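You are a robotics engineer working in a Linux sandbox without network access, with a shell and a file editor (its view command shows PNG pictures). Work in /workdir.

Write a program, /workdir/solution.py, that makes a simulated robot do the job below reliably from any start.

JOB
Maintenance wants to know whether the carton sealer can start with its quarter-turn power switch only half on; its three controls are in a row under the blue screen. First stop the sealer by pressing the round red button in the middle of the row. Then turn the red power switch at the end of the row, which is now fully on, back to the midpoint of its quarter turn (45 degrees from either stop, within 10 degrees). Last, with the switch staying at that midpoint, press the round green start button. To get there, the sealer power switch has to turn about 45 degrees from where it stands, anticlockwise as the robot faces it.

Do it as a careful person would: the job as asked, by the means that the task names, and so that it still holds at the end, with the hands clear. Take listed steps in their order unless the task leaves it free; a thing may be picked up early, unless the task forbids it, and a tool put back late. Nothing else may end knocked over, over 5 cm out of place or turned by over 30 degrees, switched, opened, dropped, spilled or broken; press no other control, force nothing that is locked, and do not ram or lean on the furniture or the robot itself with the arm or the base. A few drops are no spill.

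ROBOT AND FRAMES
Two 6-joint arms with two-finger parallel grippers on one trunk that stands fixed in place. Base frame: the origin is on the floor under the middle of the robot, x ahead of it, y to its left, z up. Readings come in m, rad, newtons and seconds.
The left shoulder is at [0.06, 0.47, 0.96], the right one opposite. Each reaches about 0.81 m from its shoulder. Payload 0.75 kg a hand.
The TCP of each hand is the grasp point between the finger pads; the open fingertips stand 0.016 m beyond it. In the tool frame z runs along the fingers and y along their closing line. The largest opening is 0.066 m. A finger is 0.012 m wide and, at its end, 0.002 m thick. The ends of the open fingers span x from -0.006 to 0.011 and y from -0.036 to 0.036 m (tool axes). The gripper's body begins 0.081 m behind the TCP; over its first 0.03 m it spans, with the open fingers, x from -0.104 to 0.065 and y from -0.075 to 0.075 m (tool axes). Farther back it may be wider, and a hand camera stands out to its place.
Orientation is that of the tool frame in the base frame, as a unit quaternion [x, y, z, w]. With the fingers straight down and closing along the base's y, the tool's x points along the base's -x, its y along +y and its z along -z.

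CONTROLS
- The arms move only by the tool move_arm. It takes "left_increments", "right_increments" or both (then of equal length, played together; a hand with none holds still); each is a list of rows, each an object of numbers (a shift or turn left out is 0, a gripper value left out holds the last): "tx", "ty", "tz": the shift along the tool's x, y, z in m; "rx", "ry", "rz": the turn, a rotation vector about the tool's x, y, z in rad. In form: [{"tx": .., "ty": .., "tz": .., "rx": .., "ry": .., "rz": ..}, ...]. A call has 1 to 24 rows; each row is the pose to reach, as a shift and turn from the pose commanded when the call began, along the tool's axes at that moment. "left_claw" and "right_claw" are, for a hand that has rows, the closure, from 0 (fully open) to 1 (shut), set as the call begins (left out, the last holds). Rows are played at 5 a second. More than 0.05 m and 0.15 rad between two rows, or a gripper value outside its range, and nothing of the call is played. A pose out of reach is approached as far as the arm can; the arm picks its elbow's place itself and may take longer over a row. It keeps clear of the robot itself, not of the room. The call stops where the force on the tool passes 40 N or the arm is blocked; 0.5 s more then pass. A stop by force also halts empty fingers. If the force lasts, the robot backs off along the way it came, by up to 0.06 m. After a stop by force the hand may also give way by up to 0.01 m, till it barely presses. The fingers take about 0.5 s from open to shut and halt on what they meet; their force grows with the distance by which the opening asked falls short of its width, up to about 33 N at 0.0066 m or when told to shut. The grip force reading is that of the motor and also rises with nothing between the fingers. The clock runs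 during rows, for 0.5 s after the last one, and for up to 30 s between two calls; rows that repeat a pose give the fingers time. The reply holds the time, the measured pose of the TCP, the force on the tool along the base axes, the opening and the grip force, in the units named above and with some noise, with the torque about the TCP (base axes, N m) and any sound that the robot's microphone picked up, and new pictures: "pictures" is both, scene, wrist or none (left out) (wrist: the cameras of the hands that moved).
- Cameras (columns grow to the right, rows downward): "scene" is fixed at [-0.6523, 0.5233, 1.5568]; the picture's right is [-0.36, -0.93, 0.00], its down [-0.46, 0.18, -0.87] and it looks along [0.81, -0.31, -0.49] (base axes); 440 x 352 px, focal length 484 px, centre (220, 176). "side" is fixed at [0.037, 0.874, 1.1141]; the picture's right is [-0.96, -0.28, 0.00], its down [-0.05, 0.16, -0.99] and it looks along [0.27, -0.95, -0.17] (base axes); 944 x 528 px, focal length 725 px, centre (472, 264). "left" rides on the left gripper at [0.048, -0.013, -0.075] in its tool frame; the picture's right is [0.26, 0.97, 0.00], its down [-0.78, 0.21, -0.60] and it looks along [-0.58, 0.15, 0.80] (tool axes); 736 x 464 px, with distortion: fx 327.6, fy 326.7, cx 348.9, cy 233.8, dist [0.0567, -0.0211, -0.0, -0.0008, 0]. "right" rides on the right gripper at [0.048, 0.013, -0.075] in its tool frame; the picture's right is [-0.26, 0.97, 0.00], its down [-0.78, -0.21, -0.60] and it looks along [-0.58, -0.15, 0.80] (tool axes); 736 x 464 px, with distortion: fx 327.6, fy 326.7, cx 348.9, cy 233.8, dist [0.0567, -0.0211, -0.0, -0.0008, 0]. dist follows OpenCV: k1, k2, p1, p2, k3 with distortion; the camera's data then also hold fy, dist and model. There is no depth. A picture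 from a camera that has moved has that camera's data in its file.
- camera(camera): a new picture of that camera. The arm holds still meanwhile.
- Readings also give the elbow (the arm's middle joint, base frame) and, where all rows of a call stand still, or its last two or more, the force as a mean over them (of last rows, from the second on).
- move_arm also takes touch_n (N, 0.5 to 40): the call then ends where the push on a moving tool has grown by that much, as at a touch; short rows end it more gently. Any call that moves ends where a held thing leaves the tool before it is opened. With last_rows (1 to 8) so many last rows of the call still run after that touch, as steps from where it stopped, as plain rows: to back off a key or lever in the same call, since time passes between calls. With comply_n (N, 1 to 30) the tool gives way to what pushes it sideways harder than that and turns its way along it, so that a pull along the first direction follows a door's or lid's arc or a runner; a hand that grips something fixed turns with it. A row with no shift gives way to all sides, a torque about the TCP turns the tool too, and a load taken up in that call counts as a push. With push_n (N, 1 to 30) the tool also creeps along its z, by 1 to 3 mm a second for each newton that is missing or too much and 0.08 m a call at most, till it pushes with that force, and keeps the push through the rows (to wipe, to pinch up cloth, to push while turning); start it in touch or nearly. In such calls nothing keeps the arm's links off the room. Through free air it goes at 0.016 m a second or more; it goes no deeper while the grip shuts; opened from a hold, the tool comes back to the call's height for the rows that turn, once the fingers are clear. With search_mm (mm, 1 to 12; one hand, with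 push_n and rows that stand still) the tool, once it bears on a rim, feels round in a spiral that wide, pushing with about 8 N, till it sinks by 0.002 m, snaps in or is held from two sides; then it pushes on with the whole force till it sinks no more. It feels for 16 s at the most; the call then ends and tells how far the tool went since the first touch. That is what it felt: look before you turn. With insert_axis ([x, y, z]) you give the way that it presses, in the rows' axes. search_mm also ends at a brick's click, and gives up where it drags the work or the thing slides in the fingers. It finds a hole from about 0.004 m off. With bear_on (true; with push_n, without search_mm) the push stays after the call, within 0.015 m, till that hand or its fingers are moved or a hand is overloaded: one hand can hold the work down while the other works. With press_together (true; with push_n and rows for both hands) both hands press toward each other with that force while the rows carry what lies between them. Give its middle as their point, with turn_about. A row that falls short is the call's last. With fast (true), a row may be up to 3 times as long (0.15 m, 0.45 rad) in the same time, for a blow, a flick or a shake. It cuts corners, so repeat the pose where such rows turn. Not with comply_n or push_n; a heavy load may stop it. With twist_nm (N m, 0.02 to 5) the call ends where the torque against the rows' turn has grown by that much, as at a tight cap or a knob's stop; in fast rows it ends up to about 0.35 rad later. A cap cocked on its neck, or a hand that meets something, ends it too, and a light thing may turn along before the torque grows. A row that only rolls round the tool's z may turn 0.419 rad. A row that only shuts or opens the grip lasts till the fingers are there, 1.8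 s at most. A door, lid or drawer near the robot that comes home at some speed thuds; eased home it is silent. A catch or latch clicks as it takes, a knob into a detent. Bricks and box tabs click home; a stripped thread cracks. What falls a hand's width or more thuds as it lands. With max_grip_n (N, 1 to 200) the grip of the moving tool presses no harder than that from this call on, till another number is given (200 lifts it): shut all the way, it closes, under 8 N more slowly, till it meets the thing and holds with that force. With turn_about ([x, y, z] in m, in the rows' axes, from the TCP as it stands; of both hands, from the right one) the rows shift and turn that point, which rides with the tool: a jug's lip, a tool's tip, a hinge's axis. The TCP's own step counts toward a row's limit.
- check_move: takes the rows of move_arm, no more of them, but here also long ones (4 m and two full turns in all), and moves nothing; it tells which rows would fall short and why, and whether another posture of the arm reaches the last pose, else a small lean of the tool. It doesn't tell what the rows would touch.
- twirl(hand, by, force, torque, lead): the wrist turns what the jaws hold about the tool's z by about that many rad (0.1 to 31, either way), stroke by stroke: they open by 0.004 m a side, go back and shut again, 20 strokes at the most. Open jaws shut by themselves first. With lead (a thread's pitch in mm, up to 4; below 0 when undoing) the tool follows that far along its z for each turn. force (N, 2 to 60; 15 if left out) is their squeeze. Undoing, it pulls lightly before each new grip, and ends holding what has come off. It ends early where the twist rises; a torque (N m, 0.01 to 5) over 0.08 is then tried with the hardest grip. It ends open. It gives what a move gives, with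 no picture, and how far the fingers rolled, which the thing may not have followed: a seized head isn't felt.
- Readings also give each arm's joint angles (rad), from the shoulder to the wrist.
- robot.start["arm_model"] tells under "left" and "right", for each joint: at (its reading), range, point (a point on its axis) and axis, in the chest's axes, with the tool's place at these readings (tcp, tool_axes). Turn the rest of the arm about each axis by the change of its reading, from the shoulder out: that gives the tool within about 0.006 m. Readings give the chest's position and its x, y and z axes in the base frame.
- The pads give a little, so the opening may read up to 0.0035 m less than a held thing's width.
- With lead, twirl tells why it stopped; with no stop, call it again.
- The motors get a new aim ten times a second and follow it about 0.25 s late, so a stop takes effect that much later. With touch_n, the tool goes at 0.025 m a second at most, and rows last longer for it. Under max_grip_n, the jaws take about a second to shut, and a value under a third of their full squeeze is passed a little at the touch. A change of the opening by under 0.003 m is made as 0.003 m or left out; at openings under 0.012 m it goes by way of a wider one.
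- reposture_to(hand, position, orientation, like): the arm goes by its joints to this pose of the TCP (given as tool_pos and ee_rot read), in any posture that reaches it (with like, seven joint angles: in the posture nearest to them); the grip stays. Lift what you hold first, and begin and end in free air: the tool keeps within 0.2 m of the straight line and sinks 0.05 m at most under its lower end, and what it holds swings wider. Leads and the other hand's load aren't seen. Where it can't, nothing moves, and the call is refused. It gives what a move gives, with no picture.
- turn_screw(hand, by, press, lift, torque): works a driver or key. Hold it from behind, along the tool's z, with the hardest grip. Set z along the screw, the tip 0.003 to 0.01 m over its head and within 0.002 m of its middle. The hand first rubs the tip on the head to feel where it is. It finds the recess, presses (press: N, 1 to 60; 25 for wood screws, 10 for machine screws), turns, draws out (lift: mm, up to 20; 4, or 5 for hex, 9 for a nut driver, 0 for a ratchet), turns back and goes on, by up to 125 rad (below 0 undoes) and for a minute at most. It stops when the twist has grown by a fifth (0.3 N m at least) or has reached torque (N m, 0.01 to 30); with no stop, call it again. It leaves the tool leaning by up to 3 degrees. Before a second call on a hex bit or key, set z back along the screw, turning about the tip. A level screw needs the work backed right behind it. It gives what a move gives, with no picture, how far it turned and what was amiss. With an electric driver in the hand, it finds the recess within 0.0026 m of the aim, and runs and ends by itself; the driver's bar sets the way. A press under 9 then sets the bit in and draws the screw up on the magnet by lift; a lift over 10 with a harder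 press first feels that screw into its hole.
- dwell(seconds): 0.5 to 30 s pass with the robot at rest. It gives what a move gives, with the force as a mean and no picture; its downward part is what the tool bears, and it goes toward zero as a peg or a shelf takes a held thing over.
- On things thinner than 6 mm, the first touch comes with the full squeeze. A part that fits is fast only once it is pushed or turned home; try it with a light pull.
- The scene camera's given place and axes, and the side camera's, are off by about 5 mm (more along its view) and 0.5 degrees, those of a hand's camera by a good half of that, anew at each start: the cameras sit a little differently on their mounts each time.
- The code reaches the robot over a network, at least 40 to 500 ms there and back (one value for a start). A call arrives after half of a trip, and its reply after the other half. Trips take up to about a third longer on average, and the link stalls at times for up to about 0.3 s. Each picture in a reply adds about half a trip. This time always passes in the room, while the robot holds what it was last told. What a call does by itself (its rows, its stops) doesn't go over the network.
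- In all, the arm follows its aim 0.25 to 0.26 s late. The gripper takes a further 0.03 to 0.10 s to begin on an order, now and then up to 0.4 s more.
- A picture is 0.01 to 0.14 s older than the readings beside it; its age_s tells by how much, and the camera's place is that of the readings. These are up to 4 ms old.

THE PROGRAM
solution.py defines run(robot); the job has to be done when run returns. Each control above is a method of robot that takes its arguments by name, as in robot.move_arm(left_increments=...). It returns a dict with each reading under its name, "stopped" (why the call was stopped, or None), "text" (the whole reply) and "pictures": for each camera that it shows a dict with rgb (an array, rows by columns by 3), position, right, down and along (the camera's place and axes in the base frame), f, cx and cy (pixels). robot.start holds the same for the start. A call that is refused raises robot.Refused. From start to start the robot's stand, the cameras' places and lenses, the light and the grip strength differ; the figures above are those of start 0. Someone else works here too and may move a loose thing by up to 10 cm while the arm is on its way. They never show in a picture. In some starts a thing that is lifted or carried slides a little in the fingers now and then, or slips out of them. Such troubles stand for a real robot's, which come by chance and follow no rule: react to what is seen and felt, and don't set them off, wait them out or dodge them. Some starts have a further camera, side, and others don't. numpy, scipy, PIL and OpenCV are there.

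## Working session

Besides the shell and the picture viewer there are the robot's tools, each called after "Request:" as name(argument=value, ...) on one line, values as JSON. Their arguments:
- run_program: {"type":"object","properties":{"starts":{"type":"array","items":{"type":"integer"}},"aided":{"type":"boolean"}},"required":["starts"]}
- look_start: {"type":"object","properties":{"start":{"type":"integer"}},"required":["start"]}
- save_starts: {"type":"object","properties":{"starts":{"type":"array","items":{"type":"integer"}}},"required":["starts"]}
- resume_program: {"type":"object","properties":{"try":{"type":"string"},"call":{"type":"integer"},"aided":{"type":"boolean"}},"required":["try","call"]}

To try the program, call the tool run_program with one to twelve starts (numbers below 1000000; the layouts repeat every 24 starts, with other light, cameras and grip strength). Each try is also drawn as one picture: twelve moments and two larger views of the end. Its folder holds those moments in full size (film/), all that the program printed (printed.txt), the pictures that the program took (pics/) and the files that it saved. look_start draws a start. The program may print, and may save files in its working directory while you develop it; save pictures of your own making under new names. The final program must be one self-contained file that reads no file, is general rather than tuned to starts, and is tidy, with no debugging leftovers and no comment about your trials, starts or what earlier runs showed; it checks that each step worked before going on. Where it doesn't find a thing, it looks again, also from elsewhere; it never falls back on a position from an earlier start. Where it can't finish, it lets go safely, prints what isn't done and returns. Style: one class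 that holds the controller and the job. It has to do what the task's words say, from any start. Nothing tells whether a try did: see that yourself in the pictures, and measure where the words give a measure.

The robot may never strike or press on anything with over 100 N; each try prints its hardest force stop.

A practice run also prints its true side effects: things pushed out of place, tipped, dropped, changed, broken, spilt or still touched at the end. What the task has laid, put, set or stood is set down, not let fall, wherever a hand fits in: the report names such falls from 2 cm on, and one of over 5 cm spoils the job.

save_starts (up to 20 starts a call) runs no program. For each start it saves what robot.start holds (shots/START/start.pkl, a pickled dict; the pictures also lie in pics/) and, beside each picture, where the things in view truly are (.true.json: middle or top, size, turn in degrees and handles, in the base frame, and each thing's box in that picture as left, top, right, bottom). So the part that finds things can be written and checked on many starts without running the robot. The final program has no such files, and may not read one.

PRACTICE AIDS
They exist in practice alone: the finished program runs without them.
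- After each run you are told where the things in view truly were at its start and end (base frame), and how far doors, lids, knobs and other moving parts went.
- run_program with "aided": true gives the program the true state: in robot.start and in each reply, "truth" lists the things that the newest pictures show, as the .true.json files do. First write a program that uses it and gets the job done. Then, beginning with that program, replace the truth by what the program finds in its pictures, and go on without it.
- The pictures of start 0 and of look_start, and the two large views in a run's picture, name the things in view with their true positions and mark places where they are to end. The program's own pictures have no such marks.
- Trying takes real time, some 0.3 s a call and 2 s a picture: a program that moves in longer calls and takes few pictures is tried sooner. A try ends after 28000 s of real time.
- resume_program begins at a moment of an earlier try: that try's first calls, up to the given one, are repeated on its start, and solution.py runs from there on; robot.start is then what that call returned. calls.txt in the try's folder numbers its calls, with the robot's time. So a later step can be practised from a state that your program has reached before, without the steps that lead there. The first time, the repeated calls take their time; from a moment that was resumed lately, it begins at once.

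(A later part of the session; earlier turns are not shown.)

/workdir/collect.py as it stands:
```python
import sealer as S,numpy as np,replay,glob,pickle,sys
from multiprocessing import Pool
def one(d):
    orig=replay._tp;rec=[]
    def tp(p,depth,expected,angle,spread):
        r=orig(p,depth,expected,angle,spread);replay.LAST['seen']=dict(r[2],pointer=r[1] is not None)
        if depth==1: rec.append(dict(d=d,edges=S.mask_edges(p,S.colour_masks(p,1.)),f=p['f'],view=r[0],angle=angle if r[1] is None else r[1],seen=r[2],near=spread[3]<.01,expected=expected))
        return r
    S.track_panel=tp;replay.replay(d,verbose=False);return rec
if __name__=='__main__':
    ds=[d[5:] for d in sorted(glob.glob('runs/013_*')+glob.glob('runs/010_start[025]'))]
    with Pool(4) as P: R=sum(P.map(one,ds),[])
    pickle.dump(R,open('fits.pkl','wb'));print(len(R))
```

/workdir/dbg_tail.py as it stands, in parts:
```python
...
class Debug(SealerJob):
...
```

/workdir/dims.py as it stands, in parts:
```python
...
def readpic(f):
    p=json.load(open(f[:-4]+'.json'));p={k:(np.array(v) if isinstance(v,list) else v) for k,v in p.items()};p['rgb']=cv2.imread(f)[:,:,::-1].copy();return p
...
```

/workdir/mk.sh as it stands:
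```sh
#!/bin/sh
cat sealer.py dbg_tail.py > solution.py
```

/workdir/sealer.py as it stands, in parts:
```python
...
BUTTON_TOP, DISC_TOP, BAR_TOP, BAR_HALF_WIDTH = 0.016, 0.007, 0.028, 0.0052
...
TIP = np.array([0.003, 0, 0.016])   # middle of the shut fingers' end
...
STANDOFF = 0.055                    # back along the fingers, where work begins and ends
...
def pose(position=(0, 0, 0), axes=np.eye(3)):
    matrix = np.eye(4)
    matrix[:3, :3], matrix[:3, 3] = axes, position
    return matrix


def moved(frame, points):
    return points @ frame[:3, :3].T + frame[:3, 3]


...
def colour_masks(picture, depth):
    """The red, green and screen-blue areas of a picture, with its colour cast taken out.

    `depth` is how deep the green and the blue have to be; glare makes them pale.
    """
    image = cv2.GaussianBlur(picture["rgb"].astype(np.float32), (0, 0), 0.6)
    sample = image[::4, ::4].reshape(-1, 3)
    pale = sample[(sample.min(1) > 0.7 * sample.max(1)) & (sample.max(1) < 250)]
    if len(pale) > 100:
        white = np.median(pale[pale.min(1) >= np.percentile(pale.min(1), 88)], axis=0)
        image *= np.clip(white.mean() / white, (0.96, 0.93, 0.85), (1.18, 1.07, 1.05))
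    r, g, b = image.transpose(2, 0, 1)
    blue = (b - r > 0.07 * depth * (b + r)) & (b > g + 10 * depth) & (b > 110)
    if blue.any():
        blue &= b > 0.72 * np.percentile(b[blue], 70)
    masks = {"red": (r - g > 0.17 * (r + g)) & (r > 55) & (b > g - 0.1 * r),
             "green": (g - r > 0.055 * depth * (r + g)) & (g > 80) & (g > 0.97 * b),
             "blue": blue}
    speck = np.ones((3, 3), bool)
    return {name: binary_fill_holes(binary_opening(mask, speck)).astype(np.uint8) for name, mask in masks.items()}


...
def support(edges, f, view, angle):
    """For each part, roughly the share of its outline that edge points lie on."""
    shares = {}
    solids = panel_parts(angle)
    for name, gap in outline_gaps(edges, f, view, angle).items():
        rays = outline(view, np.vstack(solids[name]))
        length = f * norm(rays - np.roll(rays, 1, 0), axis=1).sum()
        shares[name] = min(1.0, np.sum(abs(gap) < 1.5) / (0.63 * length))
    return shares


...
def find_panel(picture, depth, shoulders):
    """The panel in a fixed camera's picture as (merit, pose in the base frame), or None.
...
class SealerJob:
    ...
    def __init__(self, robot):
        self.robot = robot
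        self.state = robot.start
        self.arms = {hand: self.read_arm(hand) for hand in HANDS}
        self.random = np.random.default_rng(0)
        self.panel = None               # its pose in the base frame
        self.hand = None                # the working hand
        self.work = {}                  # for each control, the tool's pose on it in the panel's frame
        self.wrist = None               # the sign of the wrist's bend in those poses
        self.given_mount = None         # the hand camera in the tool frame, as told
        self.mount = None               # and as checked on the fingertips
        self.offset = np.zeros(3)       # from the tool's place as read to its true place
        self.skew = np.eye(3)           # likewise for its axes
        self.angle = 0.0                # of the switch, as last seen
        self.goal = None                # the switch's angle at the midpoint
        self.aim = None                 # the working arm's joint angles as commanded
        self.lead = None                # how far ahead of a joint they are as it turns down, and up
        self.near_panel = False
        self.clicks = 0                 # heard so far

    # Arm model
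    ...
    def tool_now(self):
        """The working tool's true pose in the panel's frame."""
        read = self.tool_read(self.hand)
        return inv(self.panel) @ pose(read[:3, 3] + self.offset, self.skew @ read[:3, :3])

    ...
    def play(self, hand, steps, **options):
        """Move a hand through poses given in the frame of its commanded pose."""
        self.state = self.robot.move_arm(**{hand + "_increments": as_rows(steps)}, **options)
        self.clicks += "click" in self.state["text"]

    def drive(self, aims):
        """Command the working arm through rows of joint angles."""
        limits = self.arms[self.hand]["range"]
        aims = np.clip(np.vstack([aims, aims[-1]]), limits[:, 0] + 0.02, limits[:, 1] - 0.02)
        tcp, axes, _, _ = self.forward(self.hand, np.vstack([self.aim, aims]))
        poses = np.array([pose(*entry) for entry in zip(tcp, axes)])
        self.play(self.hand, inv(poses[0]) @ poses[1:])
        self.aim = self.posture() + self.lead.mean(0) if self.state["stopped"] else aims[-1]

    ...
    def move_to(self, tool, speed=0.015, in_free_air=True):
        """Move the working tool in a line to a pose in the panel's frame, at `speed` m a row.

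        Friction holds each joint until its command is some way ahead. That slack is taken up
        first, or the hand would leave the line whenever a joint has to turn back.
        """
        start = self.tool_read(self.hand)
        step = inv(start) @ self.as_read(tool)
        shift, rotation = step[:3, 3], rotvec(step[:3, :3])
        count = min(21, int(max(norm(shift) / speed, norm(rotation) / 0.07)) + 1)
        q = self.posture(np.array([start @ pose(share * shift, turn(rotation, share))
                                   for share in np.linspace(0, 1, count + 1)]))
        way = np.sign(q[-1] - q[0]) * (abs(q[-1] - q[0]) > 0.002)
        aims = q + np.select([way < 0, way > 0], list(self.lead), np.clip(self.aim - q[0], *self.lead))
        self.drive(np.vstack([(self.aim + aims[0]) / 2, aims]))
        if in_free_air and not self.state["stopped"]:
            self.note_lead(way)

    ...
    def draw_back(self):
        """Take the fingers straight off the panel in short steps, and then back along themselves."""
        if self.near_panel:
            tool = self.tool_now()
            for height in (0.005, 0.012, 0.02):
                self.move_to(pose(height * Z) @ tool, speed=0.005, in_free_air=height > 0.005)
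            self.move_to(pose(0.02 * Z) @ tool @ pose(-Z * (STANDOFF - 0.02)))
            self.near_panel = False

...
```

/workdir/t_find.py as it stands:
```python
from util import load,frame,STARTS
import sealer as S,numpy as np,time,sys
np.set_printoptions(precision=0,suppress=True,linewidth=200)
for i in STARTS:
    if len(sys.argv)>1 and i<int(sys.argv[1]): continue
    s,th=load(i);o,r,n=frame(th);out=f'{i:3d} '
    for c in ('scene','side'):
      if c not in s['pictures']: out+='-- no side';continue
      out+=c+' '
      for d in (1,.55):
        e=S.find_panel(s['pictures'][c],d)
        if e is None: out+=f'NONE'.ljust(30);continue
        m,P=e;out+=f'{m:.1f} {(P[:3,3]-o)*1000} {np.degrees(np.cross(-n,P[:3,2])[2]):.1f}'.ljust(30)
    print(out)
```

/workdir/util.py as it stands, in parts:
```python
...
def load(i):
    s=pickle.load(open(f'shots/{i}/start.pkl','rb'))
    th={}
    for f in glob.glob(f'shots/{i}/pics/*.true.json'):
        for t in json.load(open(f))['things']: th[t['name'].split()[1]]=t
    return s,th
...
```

View /workdir/z.png

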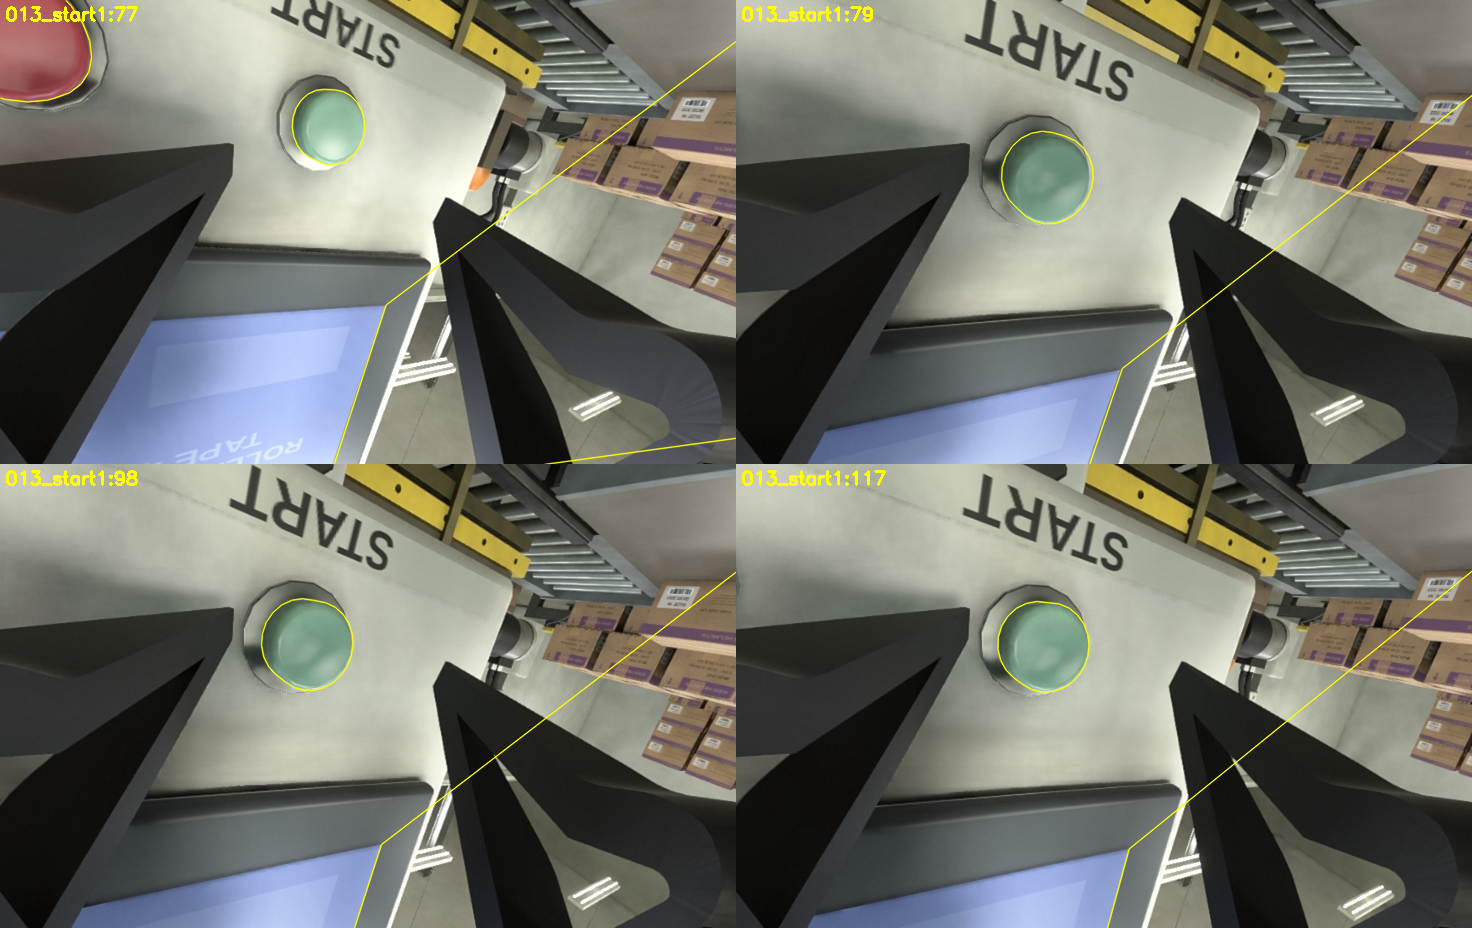

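```bash
cd /workdir; cp sealer.py sealer_v3.py; python3 - <<'E'
s=open('sealer.py').read()
old='''        shares[name] = min(1.0, np.sum(abs(gap) < 1.5) / (0.63 * length))
'''
new='''        tolerance = max(1.5, 0.0012 * f / norm(moved(view, solids[name][0]).mean(0)))
        shares[name] = min(1.0, np.sum(abs(gap) < tolerance) / (0.63 * length))
'''
assert old in s; s=s.replace(old,new)
old='''        self.clicks += "click" in self.state["text"]
'''
new='''        self.clicks += "click" in self.state["text"]
        self.fell_short = bool(self.state["stopped"]) or "out of reach" in self.state["text"]
'''
assert old in s; s=s.replace(old,new)
old='''self.lead.mean(0) if self.state["stopped"] else aims[-1]'''
new='''self.lead.mean(0) if self.fell_short else aims[-1]'''
assert old in s; s=s.replace(old,new)
old='''        if in_free_air and not self.state["stopped"]:'''
new='''        if in_free_air and not self.fell_short:'''
assert old in s; s=s.replace(old,new)
old='''        self.near_panel = False
        self.clicks = 0 '''
new='''        self.fell_short = False         # the last move did not get to its end
        self.near_panel = False
        self.clicks = 0 '''
assert old in s; s=s.replace(old,new)
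old=s[s.index('        """Take the fingers straight off the panel in short steps'):s.index('            self.near_panel = False\n\n    # Seeing')]
new='''        """Take the fingers back along themselves to the standoff, at first in short steps."""
        if self.near_panel:
            tool = self.tool_now()
            for back in (0.005, 0.012, 0.02):
                self.move_to(tool @ pose(-back * Z), speed=0.005, in_free_air=back > 0.005)
            over_control = np.clip(moved(tool, TIP)[2] - BUTTON_TOP, 0, 0.03)
            self.move_to(tool @ pose(-Z * (STANDOFF - over_control)))
'''
s=s.replace(old,new)
open('sealer.py','w').write(s)
E
python3 replay.py 013_start1 | grep -E "^(14|16|79|98|117) "; cat mock.py; cat util.py
```

```text
14 N tip [-1.7 -2.2 33.4] off [ 2.7 -2.6  0.8] skew [-0.2  0.5 -0.4] ang 0.1 0.73 1.00 0.68 0.25 0.00 0.18s
16 N tip [-0.9 -2.4 31. ] off [ 3.1 -2.4  0.7] skew [-0.2  0.5 -0.4] ang 0.1 0.58 1.00 0.62 0.26 0.00 0.20s
79 N tip [-101.    -3.8   31.7] off [ 2.9 -4.5 -0.5] skew [-0.4  0.5  0.1] ang 45.1 0.64 0.00 0.00 0.21 0.00 0.12s
98 N tip [-102.4   -1.8   31. ] off [ 3.9 -3.4  0.8] skew [-0.4  0.5  0.1] ang 45.1 0.83 0.00 0.00 0.21 0.00 0.12s
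117 N tip [-103.2   -1.7   31.6] off [ 3.7 -3.2  1. ] skew [-0.4  0.7  0.1] ang 45.1 0.82 0.00 0.00 0.21 0.00 0.12s
from util import load,frame,STARTS
import sealer as S,numpy as np,time,sys
from numpy.linalg import inv,norm
from scipy.spatial.transform import Rotation
np.set_printoptions(precision=3,suppress=True,linewidth=200)
class Robot:
    class Refused(Exception):pass
    def __init__(s,start): s.start=start;s.state=dict(start);s.state['stopped']=None;s.log=[]
    def check_move(s,**k): return {'text':'every row is in reach'}
    def reposture_to(s,hand,position,orientation,like):
        s.log.append((hand,np.array(s.state[hand+'_joint angles'])[S.JOINTS],np.array(like)[S.JOINTS],np.array(s.state[S.SealerJob.other(hand)+'_joint angles'])[S.JOINTS]))
        s.state=dict(s.state);s.state[hand+'_joint angles']=like;s.state[hand+'_tool_pos']=position;s.state[hand+'_ee_rot']=orientation
        return s.state
def tilt(tool):
    z=tool[:3,2];return int(round(np.degrees(np.arcsin(-z[1])))),int(round(np.degrees(np.arctan2(-z[0],-z[2]))))
if __name__=='__main__':
  for i in (list(map(int,sys.argv[1:])) or STARTS):
    s,th=load(i);o,r,n=frame(th);rb=Robot(s);j=S.SealerJob(rb);t=time.process_time()
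    try:
        j.locate_panel();j.plan_work();t1=time.process_time();j.park_idle_arm();npark=len(rb.log)
        for c in ('stop','switch','start','switch'):
            q=j.inverse(j.hand,(j.panel@j.work[c]@S.pose(-S.Z*(S.STANDOFF+(.02 if c=='stop' else 0))))[None],j.wrist)[0];j.swing(j.hand,q)
    except S.Failed as e: print(i,'FAILED',e);continue
    err=(j.panel[:3,3]-o)*1000;t2=time.process_time()
    j.panel=S.upright(o,-n);cl=[]
    for hand,a,b,oq in rb.log:
        q=np.linspace(a,b,15);cl.append((j.clearance(hand,q).min(),j.distance_to(hand,q,j.other(hand),oq).min(),j.depth_behind(hand,q).max()))
    cl=np.array(cl)*1000
    c0=[int(1000*j.clearance(h,np.array(s[h+'_joint angles'])[S.JOINTS])[0]) for h in S.HANDS]
    wk=[int(1000*j.clearance(j.hand,j.inverse(j.hand,j.panel@j.stroke(c,j.work[c]),j.wrist),True).min()) for c in S.PLACE]
    print(f'{i:3d}',err.round().astype(int),j.hand,j.wrist,[tilt(j.work[c]) for c in S.PLACE],wk,'start cl',c0,'legs',npark,len(rb.log)-npark,'min',cl[:,0].min().round(),cl[:,1].min().round(),'behind',cl[:,2].max().round(),f'{t1-t:.1f}s {t2-t1:.1f}s',flush=True)
import pickle,numpy as np,cv2,json,glob,os
np.set_printoptions(precision=4,suppress=True,linewidth=200)
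def load(i):
    s=pickle.load(open(f'shots/{i}/start.pkl','rb'))
    th={}
    for f in glob.glob(f'shots/{i}/pics/*.true.json'):
        for t in json.load(open(f))['things']: th[t['name'].split()[1]]=t
    return s,th
def ray(p,u,v):
    d=p['along']+p['right']*(u-p['cx'])/p['f']+p['down']*(v-p['cy'])/p['f']
    return d/np.linalg.norm(d)
def hit(p,u,v,pt,n):
    d=ray(p,u,v);return p['position']+d*np.dot(np.array(pt)-p['position'],n)/np.dot(d,n)
def frame(th):
    n=np.array(th['power']['axis'],float);n/=np.linalg.norm(n)
    r=np.cross(n,[0,0,1.])
    o=np.array(th['stop']['centre'])+0.01*n
    return o,r,n
STARTS=[i for i in range(200) if os.path.exists(f'shots/{i}')]
```

```bash
cd /workdir; cat t_look.py | head -30; cat > t_m.py <<'E'
import sys,cv2,numpy as np,sealer as S,glob
from dims import readpic
ims=[]
for a in sys.argv[1:]:
    d,k=a.split(':');p=readpic(glob.glob(f'runs/{d}/pics/{int(k):03d}_left.png')[0])
    m=S.colour_masks(p,1.);im=p['rgb'][:,:,::-1].copy()
    for n,c in (('red',(255,255,0)),('green',(255,0,255)),('blue',(0,0,255))):
        cs,_=cv2.findContours(m[n],cv2.RETR_LIST,cv2.CHAIN_APPROX_NONE);cv2.drawContours(im,cs,-1,c,1)
    ims.append(im)
while len(ims)%2: ims.append(ims[0]*0)
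cv2.imwrite('z.png',np.vstack([np.hstack(ims[i:i+2]) for i in range(0,len(ims),2)]))
E
python3 t_m.py 013_start1:79 013_start1:98
```

```text
import sys,glob,cv2,numpy as np,sealer as S
from dims import readpic
def show(p,depth=1.):
    im=p['rgb'][:,:,::-1].copy();m=S.colour_masks(p,depth)
    for k,c in (('red',(0,255,255)),('green',(255,0,255)),('blue',(0,255,0))):
        cs,_=cv2.findContours(m[k],cv2.RETR_LIST,cv2.CHAIN_APPROX_NONE);cv2.drawContours(im,cs,-1,c,1)
    return im
if __name__=='__main__':
    ims=[]
    for a in sys.argv[1:]:
        d,k=a.split(':');f=glob.glob(f'runs/{d}/pics/{int(k):03d}_*.png')[0];im=cv2.resize(show(readpic(f)),(660,416),interpolation=cv2.INTER_AREA);cv2.putText(im,a,(5,20),0,.6,(0,255,255),2);ims.append(im)
    while len(ims)%3: ims.append(ims[0]*0)
    cv2.imwrite('z.png',np.vstack([np.hstack(ims[i:i+3]) for i in range(0,len(ims),3)]))
```

View /workdir/z.png

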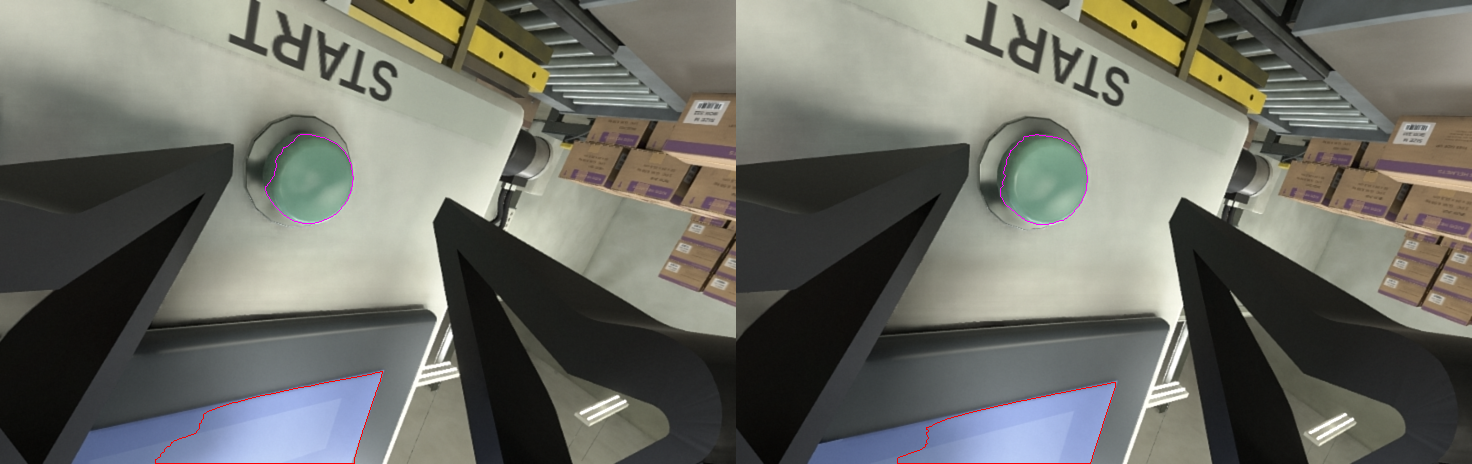

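```bash
cd /workdir; python3 - <<'E'
import glob,numpy as np
from dims import readpic
p=readpic(glob.glob('runs/013_start1/pics/079_left.png')[0])
for y in (150,160,175):
    print([tuple(int(v) for v in p['rgb'][y,x]) for x in range(256,292,3)])
E
python3 - <<'E'
import pickle,numpy as np
R=pickle.load(open('/workdir/fits.pkl','rb'))
print(len(R))
E
```

```text
[(129, 135, 121), (127, 133, 118), (126, 131, 117), (116, 120, 108), (96, 101, 90), (69, 77, 67), (57, 71, 58), (63, 78, 65), (63, 80, 65), (70, 89, 73), (74, 96, 78), (82, 108, 88)]
[(95, 100, 89), (83, 88, 78), (62, 68, 60), (57, 64, 55), (52, 66, 56), (58, 73, 60), (64, 80, 67), (68, 87, 71), (75, 97, 79), (83, 108, 87), (90, 118, 96), (103, 134, 113)]
[(42, 49, 43), (40, 47, 41), (44, 53, 45), (52, 65, 54), (58, 73, 60), (61, 78, 64), (66, 88, 72), (80, 106, 87), (102, 132, 111), (111, 144, 122), (112, 146, 125), (116, 150, 128)]
328
```

```bash
cd /workdir; python3 - <<'E'
s=open('sealer.py').read()
old='''"green": (g - r > 0.055 * depth * (r + g)) & (g > 80) & (g > 0.97 * b),'''
new='''"green": (g - r > 0.055 * depth * (r + g) + np.maximum(90 - g, 0) / 4) & (g > 0.97 * b),'''
assert old in s; s=s.replace(old,new)
open('sealer.py','w').write(s)
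s=open('t_find.py').read()
s=s.replace("S.find_panel(s['pictures'][c],d)","S.find_panel(s['pictures'][c],d,np.array([[.06,.47,.96],[.06,-.47,.96]]))")
open('t_find.py','w').write(s)
E
sed -i 's/Pool(4)/Pool(2)/' collect.py; cp fits.pkl fits_old.pkl; time python3 collect.py; python3 - <<'E'
import pickle,numpy as np
for n in ('fits_old.pkl','fits.pkl'):
    R=pickle.load(open('/workdir/'+n,'rb'))
    for near in (0,1):
        m=np.array([sorted(r['seen'][k] for k in ('start','stop','switch')) for r in R if r['near']==near])
        print(n,near,len(m),np.sort(m[:,2])[:8].round(2),np.sort(m[:,1])[:8].round(2))
E
python3 replay.py 013_start1 | grep -E "^(14|16|79|98|117) "
```

```text
328
fits_old.pkl 0 182 [0.8  0.84 0.91 0.93 0.93 0.94 0.97 0.99] [0.48 0.54 0.56 0.59 0.62 0.62 0.63 0.63]
fits_old.pkl 1 146 [0.36 0.62 0.68 0.7  0.7  0.72 0.75 0.75] [0. 0. 0. 0. 0. 0. 0. 0.]
fits.pkl 0 182 [0.92 0.98 1.   1.   1.   1.   1.   1.  ] [0.48 0.54 0.56 0.62 0.62 0.63 0.68 0.68]
fits.pkl 1 146 [0.82 0.91 0.95 0.97 0.97 0.97 0.98 0.98] [0. 0. 0. 0. 0. 0. 0. 0.]
14 N tip [-1.7 -2.2 33.4] off [ 2.7 -2.6  0.8] skew [-0.2  0.5 -0.4] ang 0.1 0.91 1.00 0.68 0.25 0.00 0.18s
16 N tip [-0.9 -2.4 30.9] off [ 3.2 -2.5  0.7] skew [-0.2  0.4 -0.4] ang 0.1 0.93 1.00 0.62 0.26 0.00 0.18s
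79 N tip [-102.    -2.9   31.1] off [ 3.6 -3.4  0.4] skew [-0.4  0.6  0.1] ang 45.1 1.00 0.00 0.00 0.21 0.00 0.13s
98 N tip [-102.4   -1.7   31.3] off [ 3.6 -3.5  1. ] skew [-0.5  0.7  0.1] ang 45.1 1.00 0.00 0.00 0.21 0.00 0.12s
117 N tip [-102.9   -1.8   31.6] off [ 3.6 -3.4  0.9] skew [-0.4  0.7  0.1] ang 45.1 1.00 0.00 0.00 0.21 0.00 0.12s
real	0m48.984s
user	1m31.778s
sys	0m0.694s
```

```bash
cd /workdir; time python3 t_find.py
```

```text
  0 scene 4.3 [4. 3. 7.] -0.8           4.1 [3. 3. 7.] -0.5           side 4.5 [-2. -0.  4.] 0.1         4.5 [-3. -0.  4.] 0.1         
  1 scene 4.9 [10. -3. -4.] 0.6         5.1 [ 3. -5.  0.] 0.5         side 5.3 [-2.  2.  3.] 0.1         5.1 [-2.  2.  3.] 0.4         
  2 scene 5.4 [-2.  3.  1.] 0.3         5.0 [-1.  3.  1.] 0.3         side 4.0 [ 1. 11. -2.] -0.1        4.0 [ 1. 11. -3.] 0.4         
  3 scene 4.1 [-4. -7. -6.] -1.5        4.0 [-5. -7. -6.] -1.0        side 5.2 [-8. -3. -2.] -0.4        4.9 [-8. -2. -1.] -0.3        
  4 scene 4.0 [-7.  4. -2.] -0.4        3.9 [-8.  5. -1.] -0.1        side 5.3 [ 2. -3.  2.] 0.1         5.0 [ 2. -4.  2.] 0.1         
  5 scene 5.1 [-7. -5.  6.] -0.3        4.7 [-8. -4.  5.] -0.2        side 4.1 [-1. -4. -1.] 0.1         3.9 [-2. -4. -1.] 0.2         
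  7 scene 3.8 [-3.  3.  7.] -0.0        3.8 [-2.  3.  6.] 0.3         side 5.0 [-0. -3.  0.] 0.0         4.8 [-1. -3.  0.] 0.0         
  8 scene 4.7 [4. 4. 8.] 0.5            4.5 [ 1.  6. 11.] 0.7         side 5.0 [-3.  2. -5.] -0.3        5.2 [-3.  3. -5.] -0.2        
  9 scene 4.8 [-5. -1.  4.] 0.5         4.9 [-6. -1.  4.] 0.9         side 3.8 [-1. -2.  1.] -1.1        3.7 [-1. -1.  1.] -1.3        
 10 scene 5.2 [-4.  9.  2.] -0.2        5.1 [-5.  9.  2.] 0.1         side 5.2 [1. 4. 3.] 0.2            5.0 [1. 4. 3.] 0.2            
 11 scene 5.6 [ 7.  2. -5.] 0.1         5.2 [  2.  -7. -15.] 0.1      side 3.6 [-1.  1.  6.] 0.3         3.6 [-2.  1.  6.] 0.7         
 12 scene 3.4 [-29.  -6.   9.] 4.1      3.3 [-3. -3. -4.] 0.2         side 4.6 [-3. -9.  0.] 0.1         4.4 [-2. -7.  2.] 0.0         
 13 scene 5.0 [-9. -7.  1.] 0.4         4.9 [-10.  -7.   1.] 0.8      side 4.7 [-1.  1.  4.] 0.4         4.7 [-1.  1.  4.] 0.4         
 14 scene 4.5 [ 6. -6.  1.] -0.2        3.7 [ 5. -2.  5.] 0.1         side 5.0 [-1. -2. -3.] 0.1         4.3 [-2. -2. -3.] 0.3         
 16 scene 5.2 [ 3.  6. -2.] 0.3         5.0 [ 3.  6. -1.] 0.3         side 4.5 [ 3. -7. -1.] 0.8         4.0 [ 3. -5. -1.] 1.2         
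 17 scene 4.0 [ 1. -3. -4.] -0.4        3.7 [-0. -3. -3.] -0.0        side 4.9 [-2. -5.  4.] -0.3        NONE                          
 18 scene 4.9 [ -3. -10.  10.] -0.5     4.9 [ -3. -10.  10.] -0.5     side 5.1 [-2.  1.  4.] 0.2         5.1 [-2.  1.  4.] 0.3         
 19 scene 5.1 [ 1.  9. -0.] -0.3        4.7 [-0. 10.  1.] -0.0        side 5.0 [ 5.  4. -5.] 0.3         4.9 [ 5.  5. -5.] 0.5         
 20 scene 5.4 [1. 2. 6.] 0.3            4.8 [0. 5. 8.] 0.4            side 4.9 [-4.  7.  3.] 0.1         5.0 [-4.  7.  4.] 0.3         
 21 scene 5.8 [-4.  3.  3.] 0.4         4.7 [-4.  2.  2.] 0.3         side 5.2 [ 2.  5. -0.] -0.1        5.1 [ 1.  5. -0.] 0.0         
 22 scene 3.7 [-2.  1.  5.] 0.1         3.4 [-2.  0.  4.] 0.2         side 4.6 [-5.  2.  9.] 0.1         4.9 [-4.  1.  9.] -0.1        
 23 scene 5.2 [-3. -2. -8.] 0.1         5.1 [-3. -1. -7.] 0.1         side 5.1 [-4.  2.  4.] -0.1        4.5 [-5.  5.  4.] 0.3         
 24 scene 3.7 [ 5. -3. -5.] 1.7         3.6 [ 5. -3. -4.] 1.8         side 4.7 [-4. -3.  2.] -0.1        4.7 [-4. -3.  2.] -0.1        
 25 scene 5.7 [-10.   3.  -3.] -0.6     5.4 [-10.   3.  -3.] -0.5     side 5.1 [2. 0. 5.] 0.4            4.8 [2. 0. 5.] 0.7            
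 26 scene 5.3 [4. 7. 7.] 0.4            5.3 [4. 7. 7.] 0.4            side 4.3 [-1. -2.  7.] -0.8        4.1 [-1. -1.  7.] 0.1         
 27 scene 4.1 [-2. -2. -2.] 0.2         4.1 [-3. -1. -2.] 0.5         side 5.0 [-5. -5.  5.] 0.2         4.8 [-5. -5.  5.] 0.2         
 28 scene 4.3 [ 6.  1. -3.] 0.5         4.3 [-16.  -5.  11.] 1.3      side 5.1 [-0. -1.  1.] 0.4         4.9 [-2. -1.  2.] 1.0         
 29 scene 5.2 [-8. -7.  2.] 0.3         5.0 [-10.  -6.   3.] 0.6      side 4.6 [ 3. -5. -2.] 0.1         4.6 [ 3. -4. -2.] 0.1         
 30 scene 4.5 [ 0. -2.  4.] -0.1        4.2 [-19.   0.  23.] 0.6      side 3.7 [  2. -13. -12.] 0.0      3.6 [  3. -15. -13.] -0.1     
 31 scene 5.3 [8. 9. 3.] -0.4           5.3 [ 8. 10.  3.] -0.3        side 3.8 [-2.  1.  3.] -0.2        3.8 [ 3. -9. -5.] -1.1        
 32 scene 5.2 [-4.  0.  1.] -0.2        5.1 [-6.  1.  2.] 0.1         side 4.8 [-2.  1.  1.] 0.1         4.9 [-3.  2.  2.] 0.2         
 33 scene 4.2 [-4. -2.  0.] 0.2         4.0 [-5. -1.  0.] 0.4         side 5.1 [-9.  1.  1.] 0.3         5.1 [-9.  1.  1.] 0.6         
 34 scene 5.1 [1. 6. 4.] -0.5           4.9 [-1.  6.  5.] 0.1         side 4.7 [-2. -2. -3.] 0.3         4.6 [-2. -2. -3.] 0.3         
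 35 scene 5.8 [-1.  9.  1.] -0.3        5.6 [-0. 10.  3.] -0.3        side 4.8 [-1.  3.  3.] 0.5         4.8 [-1.  3.  3.] 0.5         
 36 scene 4.3 [ 4. -6.  5.] -0.3        4.1 [ 2. -5.  6.] 0.1         side 4.4 [-3.  2. -2.] 0.3         4.3 [-3.  2. -2.] 0.4         
 37 scene 5.4 [-2. -8.  9.] -0.2        5.3 [-2. -9.  8.] -0.2        side 5.4 [-16.   3.   4.] -0.3     5.3 [-16.   3.   4.] -0.5     
 38 scene 4.4 [12.  2.  8.] 0.8         4.2 [11.  3.  8.] 1.1         side 4.5 [-7. -9. -1.] -0.6        4.2 [-7. -8. -0.] -0.5        
 39 scene 3.9 [ 5.  6. -0.] 0.1         3.7 [-1.  4.  5.] 0.7         side 3.4 [ 0. -6. -1.] -1.2        3.1 [ 0. -5. -1.] -1.5        
 40 scene 4.8 [ 4.  4. -3.] -0.1        4.7 [ 3.  5. -3.] 0.1         side 5.1 [-7.  5.  3.] 0.2         5.1 [-9.  3.  4.] 0.3         
 41 scene 4.1 [ -0.  -3. -12.] 0.1      4.0 [ -3.  -3. -10.] 0.4      side 5.2 [-6.  2.  5.] 0.0         4.9 [-6.  1.  5.] 0.0         
 42 scene NONE                          3.5 [-19.   8.   9.] 1.7      side 5.1 [-4.  8.  5.] -0.1        4.9 [-5. 11.  6.] -0.1        
 43 scene 4.3 [10.  3.  2.] -0.7        3.9 [9. 3. 2.] -0.4           side 4.8 [2. 1. 1.] -0.1           4.8 [1. 0. 1.] 0.3            
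 44 scene 4.4 [ -7.  -0. -11.] -0.6     3.5 [ -1.  -8. -13.] 2.4      side 5.1 [-5.  1.  5.] -0.5        4.9 [-5.  1.  5.] -0.3        
 45 scene 5.3 [-1.  3.  2.] 0.0         5.0 [0. 5. 4.] 0.1            side 5.7 [-5. -1.  5.] -0.0        5.3 [-5.  0.  5.] 0.2         
 46 scene 5.4 [-2. -5. -7.] 0.2         5.2 [-3. -4. -7.] 0.2         side 5.2 [-3. -2.  1.] 0.1         5.3 [-3. -3.  1.] 0.1         
 47 scene 4.7 [-17.   8.  -7.] -0.6     4.9 [-17.   7.  -8.] -0.6     side 5.0 [-4. -0. -2.] 0.1         4.9 [-4.  0. -2.] 0.1         
 48 scene 4.4 [-6. -1. -2.] -0.5        4.2 [-7. -1. -1.] -0.0        side 4.5 [-1.  5.  5.] 1.7         4.7 [-3.  5.  6.] 2.0         
 49 scene 4.9 [-2. -1. -9.] -0.1        4.7 [-3. -1. -9.] 0.3         side 4.3 [ 5. -7.  1.] 0.1         4.2 [ 4. -5.  1.] 0.2         
 50 scene 5.1 [ 4.  5. -1.] 0.1         5.1 [5. 7. 1.] 0.2            side 4.9 [-2.  2. -0.] 0.2         4.3 [-3.  3. -0.] 0.6         
 51 scene 4.6 [-6. -5.  7.] -0.3        4.6 [-7. -4.  8.] -0.3        side 4.6 [-2.  4.  4.] 0.5         4.6 [-3.  4.  4.] 0.9         
 52 scene 5.1 [-1.  2.  2.] -0.0        4.5 [-1.  1.  1.] 0.0         side 4.8 [-5. -6.  2.] 0.2         4.5 [-5. -6.  2.] 0.4         
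 53 scene NONE                          2.2 [ 24.  13. -16.] -3.8     side 5.0 [ 3. -3.  6.] -0.1        4.9 [ 2. -3.  6.] -0.0        
 54 scene 3.6 [-5.  6.  2.] -0.1        3.6 [-6.  6.  3.] 0.2         side 4.2 [-3. -1. -0.] 0.1         4.1 [-3. -1. -0.] 0.1         
 55 scene 3.9 [ 3.  6. -1.] -0.5        4.0 [ 2.  6. -1.] -0.1        side 3.4 [-3.  6.  3.] -1.3        3.2 [-2.  6.  3.] -1.4        
 56 scene 3.3 [ -3. -10.  -9.] 0.2      3.8 [-8. -7. -4.] -0.7        side 5.1 [ 1.  2. -0.] 0.2         4.8 [ 1.  2. -1.] 0.2         
 57 scene 4.5 [-1.  9.  2.] 0.1         4.4 [-0.  9.  1.] 0.3         side 4.4 [-1. -1. -0.] 0.3         4.6 [-2.  1.  1.] 0.4         
 58 scene 4.6 [-5.  3. -4.] 0.3         4.4 [-6.  3. -3.] 0.4         side 3.7 [ 4. -1. -2.] -1.2        3.5 [ 4. -1. -2.] -1.5        
 59 scene 5.4 [-2.  2.  9.] -0.0        5.0 [-1.  4. 10.] -0.0        side 4.7 [-7.  5.  7.] -0.7        4.2 [-8.  6.  7.] -0.6        
 60 scene 3.8 [3. 9. 6.] -0.0           3.9 [ 3. 10.  6.] 0.3         side 4.5 [-1. -0.  1.] 0.1         4.6 [-1.  0.  1.] 0.2         
 61 scene 4.5 [0. 8. 3.] -0.4           4.4 [-0.  8.  3.] -0.1        side 5.5 [-3. -5.  1.] 0.3         5.0 [-3. -4.  1.] 0.2         
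 62 scene 3.0 [-5.  3.  5.] -1.3        2.9 [-5.  4.  5.] -1.9        side 4.8 [-4. 10.  1.] 0.4         4.9 [-4. 10.  1.] 0.5         
 63 scene 4.2 [-2.  7. -3.] 0.3         4.0 [-4.  8. -2.] 0.7         side 4.9 [-1. -1. -3.] 0.4         4.9 [-2. -1. -3.] 0.4         
 64 scene 4.9 [ 2.  1. 17.] 0.2         4.7 [ 2.  2. 17.] 0.3         side 4.8 [ 3. -5.  7.] 1.0         5.2 [ 1. -4.  7.] 0.7         
 65 scene 4.8 [14.  2.  2.] -0.2        3.6 [-45. -14.  72.] -0.5     side 5.3 [-1.  1.  7.] -0.0        5.3 [-1.  2.  7.] 0.5         
 66 scene 4.1 [ 20.  -3. -15.] 0.3      5.0 [6. 6. 1.] -0.1           side 4.6 [-5.  3.  5.] 1.9         4.5 [-5.  3.  5.] 1.9         
 67 scene 5.7 [-14.  -5.   7.] 0.0      5.2 [-15.  -5.   8.] 0.2      side 4.4 [0. 3. 2.] 0.1            4.4 [-0.  3.  2.] 0.1         
 68 scene 5.3 [ 3. -8. -9.] 0.3         5.1 [ 4. -8. -8.] 0.3         side 4.7 [3. 5. 5.] 0.5            4.7 [3. 5. 5.] 0.5            
 69 scene 5.1 [-5.  2. -8.] 0.2         5.2 [-5.  2. -8.] 0.2         side 4.9 [-5.  1.  4.] -0.2        4.8 [-5.  1.  4.] -0.0        
 70 scene 4.1 [-6. -9. -8.] -0.2        3.8 [ -6. -10.  -9.] 0.3      side 4.0 [-5.  2.  1.] 0.6         3.7 [ 7. 13. -6.] 0.6         
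 71 scene 5.3 [-0.  3.  2.] -0.2        5.1 [-0.  3.  2.] -0.2        side 3.3 [-5.  1. -4.] -0.6        3.1 [-6.  2. -4.] -0.2        
 72 scene 4.4 [-1.  3. -2.] 0.2         4.3 [-2.  3. -2.] 0.5         side 5.3 [-2. -3. -0.] 0.3         5.2 [-2. -2. -0.] 0.3         
 73 scene 4.5 [16. -7. -6.] 0.9         4.3 [16. -7. -6.] 0.7         side 4.8 [2. 2. 0.] 0.1            4.6 [1. 3. 0.] 0.1            
 74 scene 5.0 [-10.   3.   5.] -0.6     5.0 [-12.   1.   2.] -0.5     side 5.0 [ 2. -2.  5.] 0.3         4.9 [ 1. -2.  5.] 0.3         
 75 scene 3.9 [-6.  1. 13.] -0.3        3.6 [-7.  1. 14.] 0.2         side 4.0 [4. 5. 2.] 0.5            3.9 [4. 5. 2.] 0.6            
 76 scene 4.4 [ 7. -9.  3.] 0.3         4.1 [ 6. -9.  4.] 0.6         side 4.5 [-2.  5.  2.] -0.1        4.6 [-2.  6.  2.] 0.9         
 77 scene 4.2 [-10.   4.  -3.] -1.8     4.3 [-12.   5.  -1.] -1.5     side 4.8 [-5. -2.  1.] -0.2        4.7 [-5. -1.  1.] -0.3        
 78 scene 4.9 [-5. 15. -0.] 0.4         5.3 [-17. -40.  46.] 0.5      side 5.4 [ 1. -1. -4.] -0.2        5.4 [ 1. -1. -4.] -0.8        
 79 scene 5.0 [ -2. -10.   1.] -0.6     5.0 [ -3. -10.   1.] -0.3     side 5.1 [-1. -2.  2.] -0.0        4.6 [-1. -4.  2.] -0.0        
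real	1m2.390s
user	1m2.087s
sys	0m1.120s
```

```bash
cd /workdir; cat > dbg_noside.py <<'E'


def run(robot):
    robot.start["pictures"].pop("side", None)
    Debug(robot).run()
E
cat sealer.py dbg_tail.py dbg_noside.py > solution.py; python3 -c "import solution"
```

```text
(no output)
```

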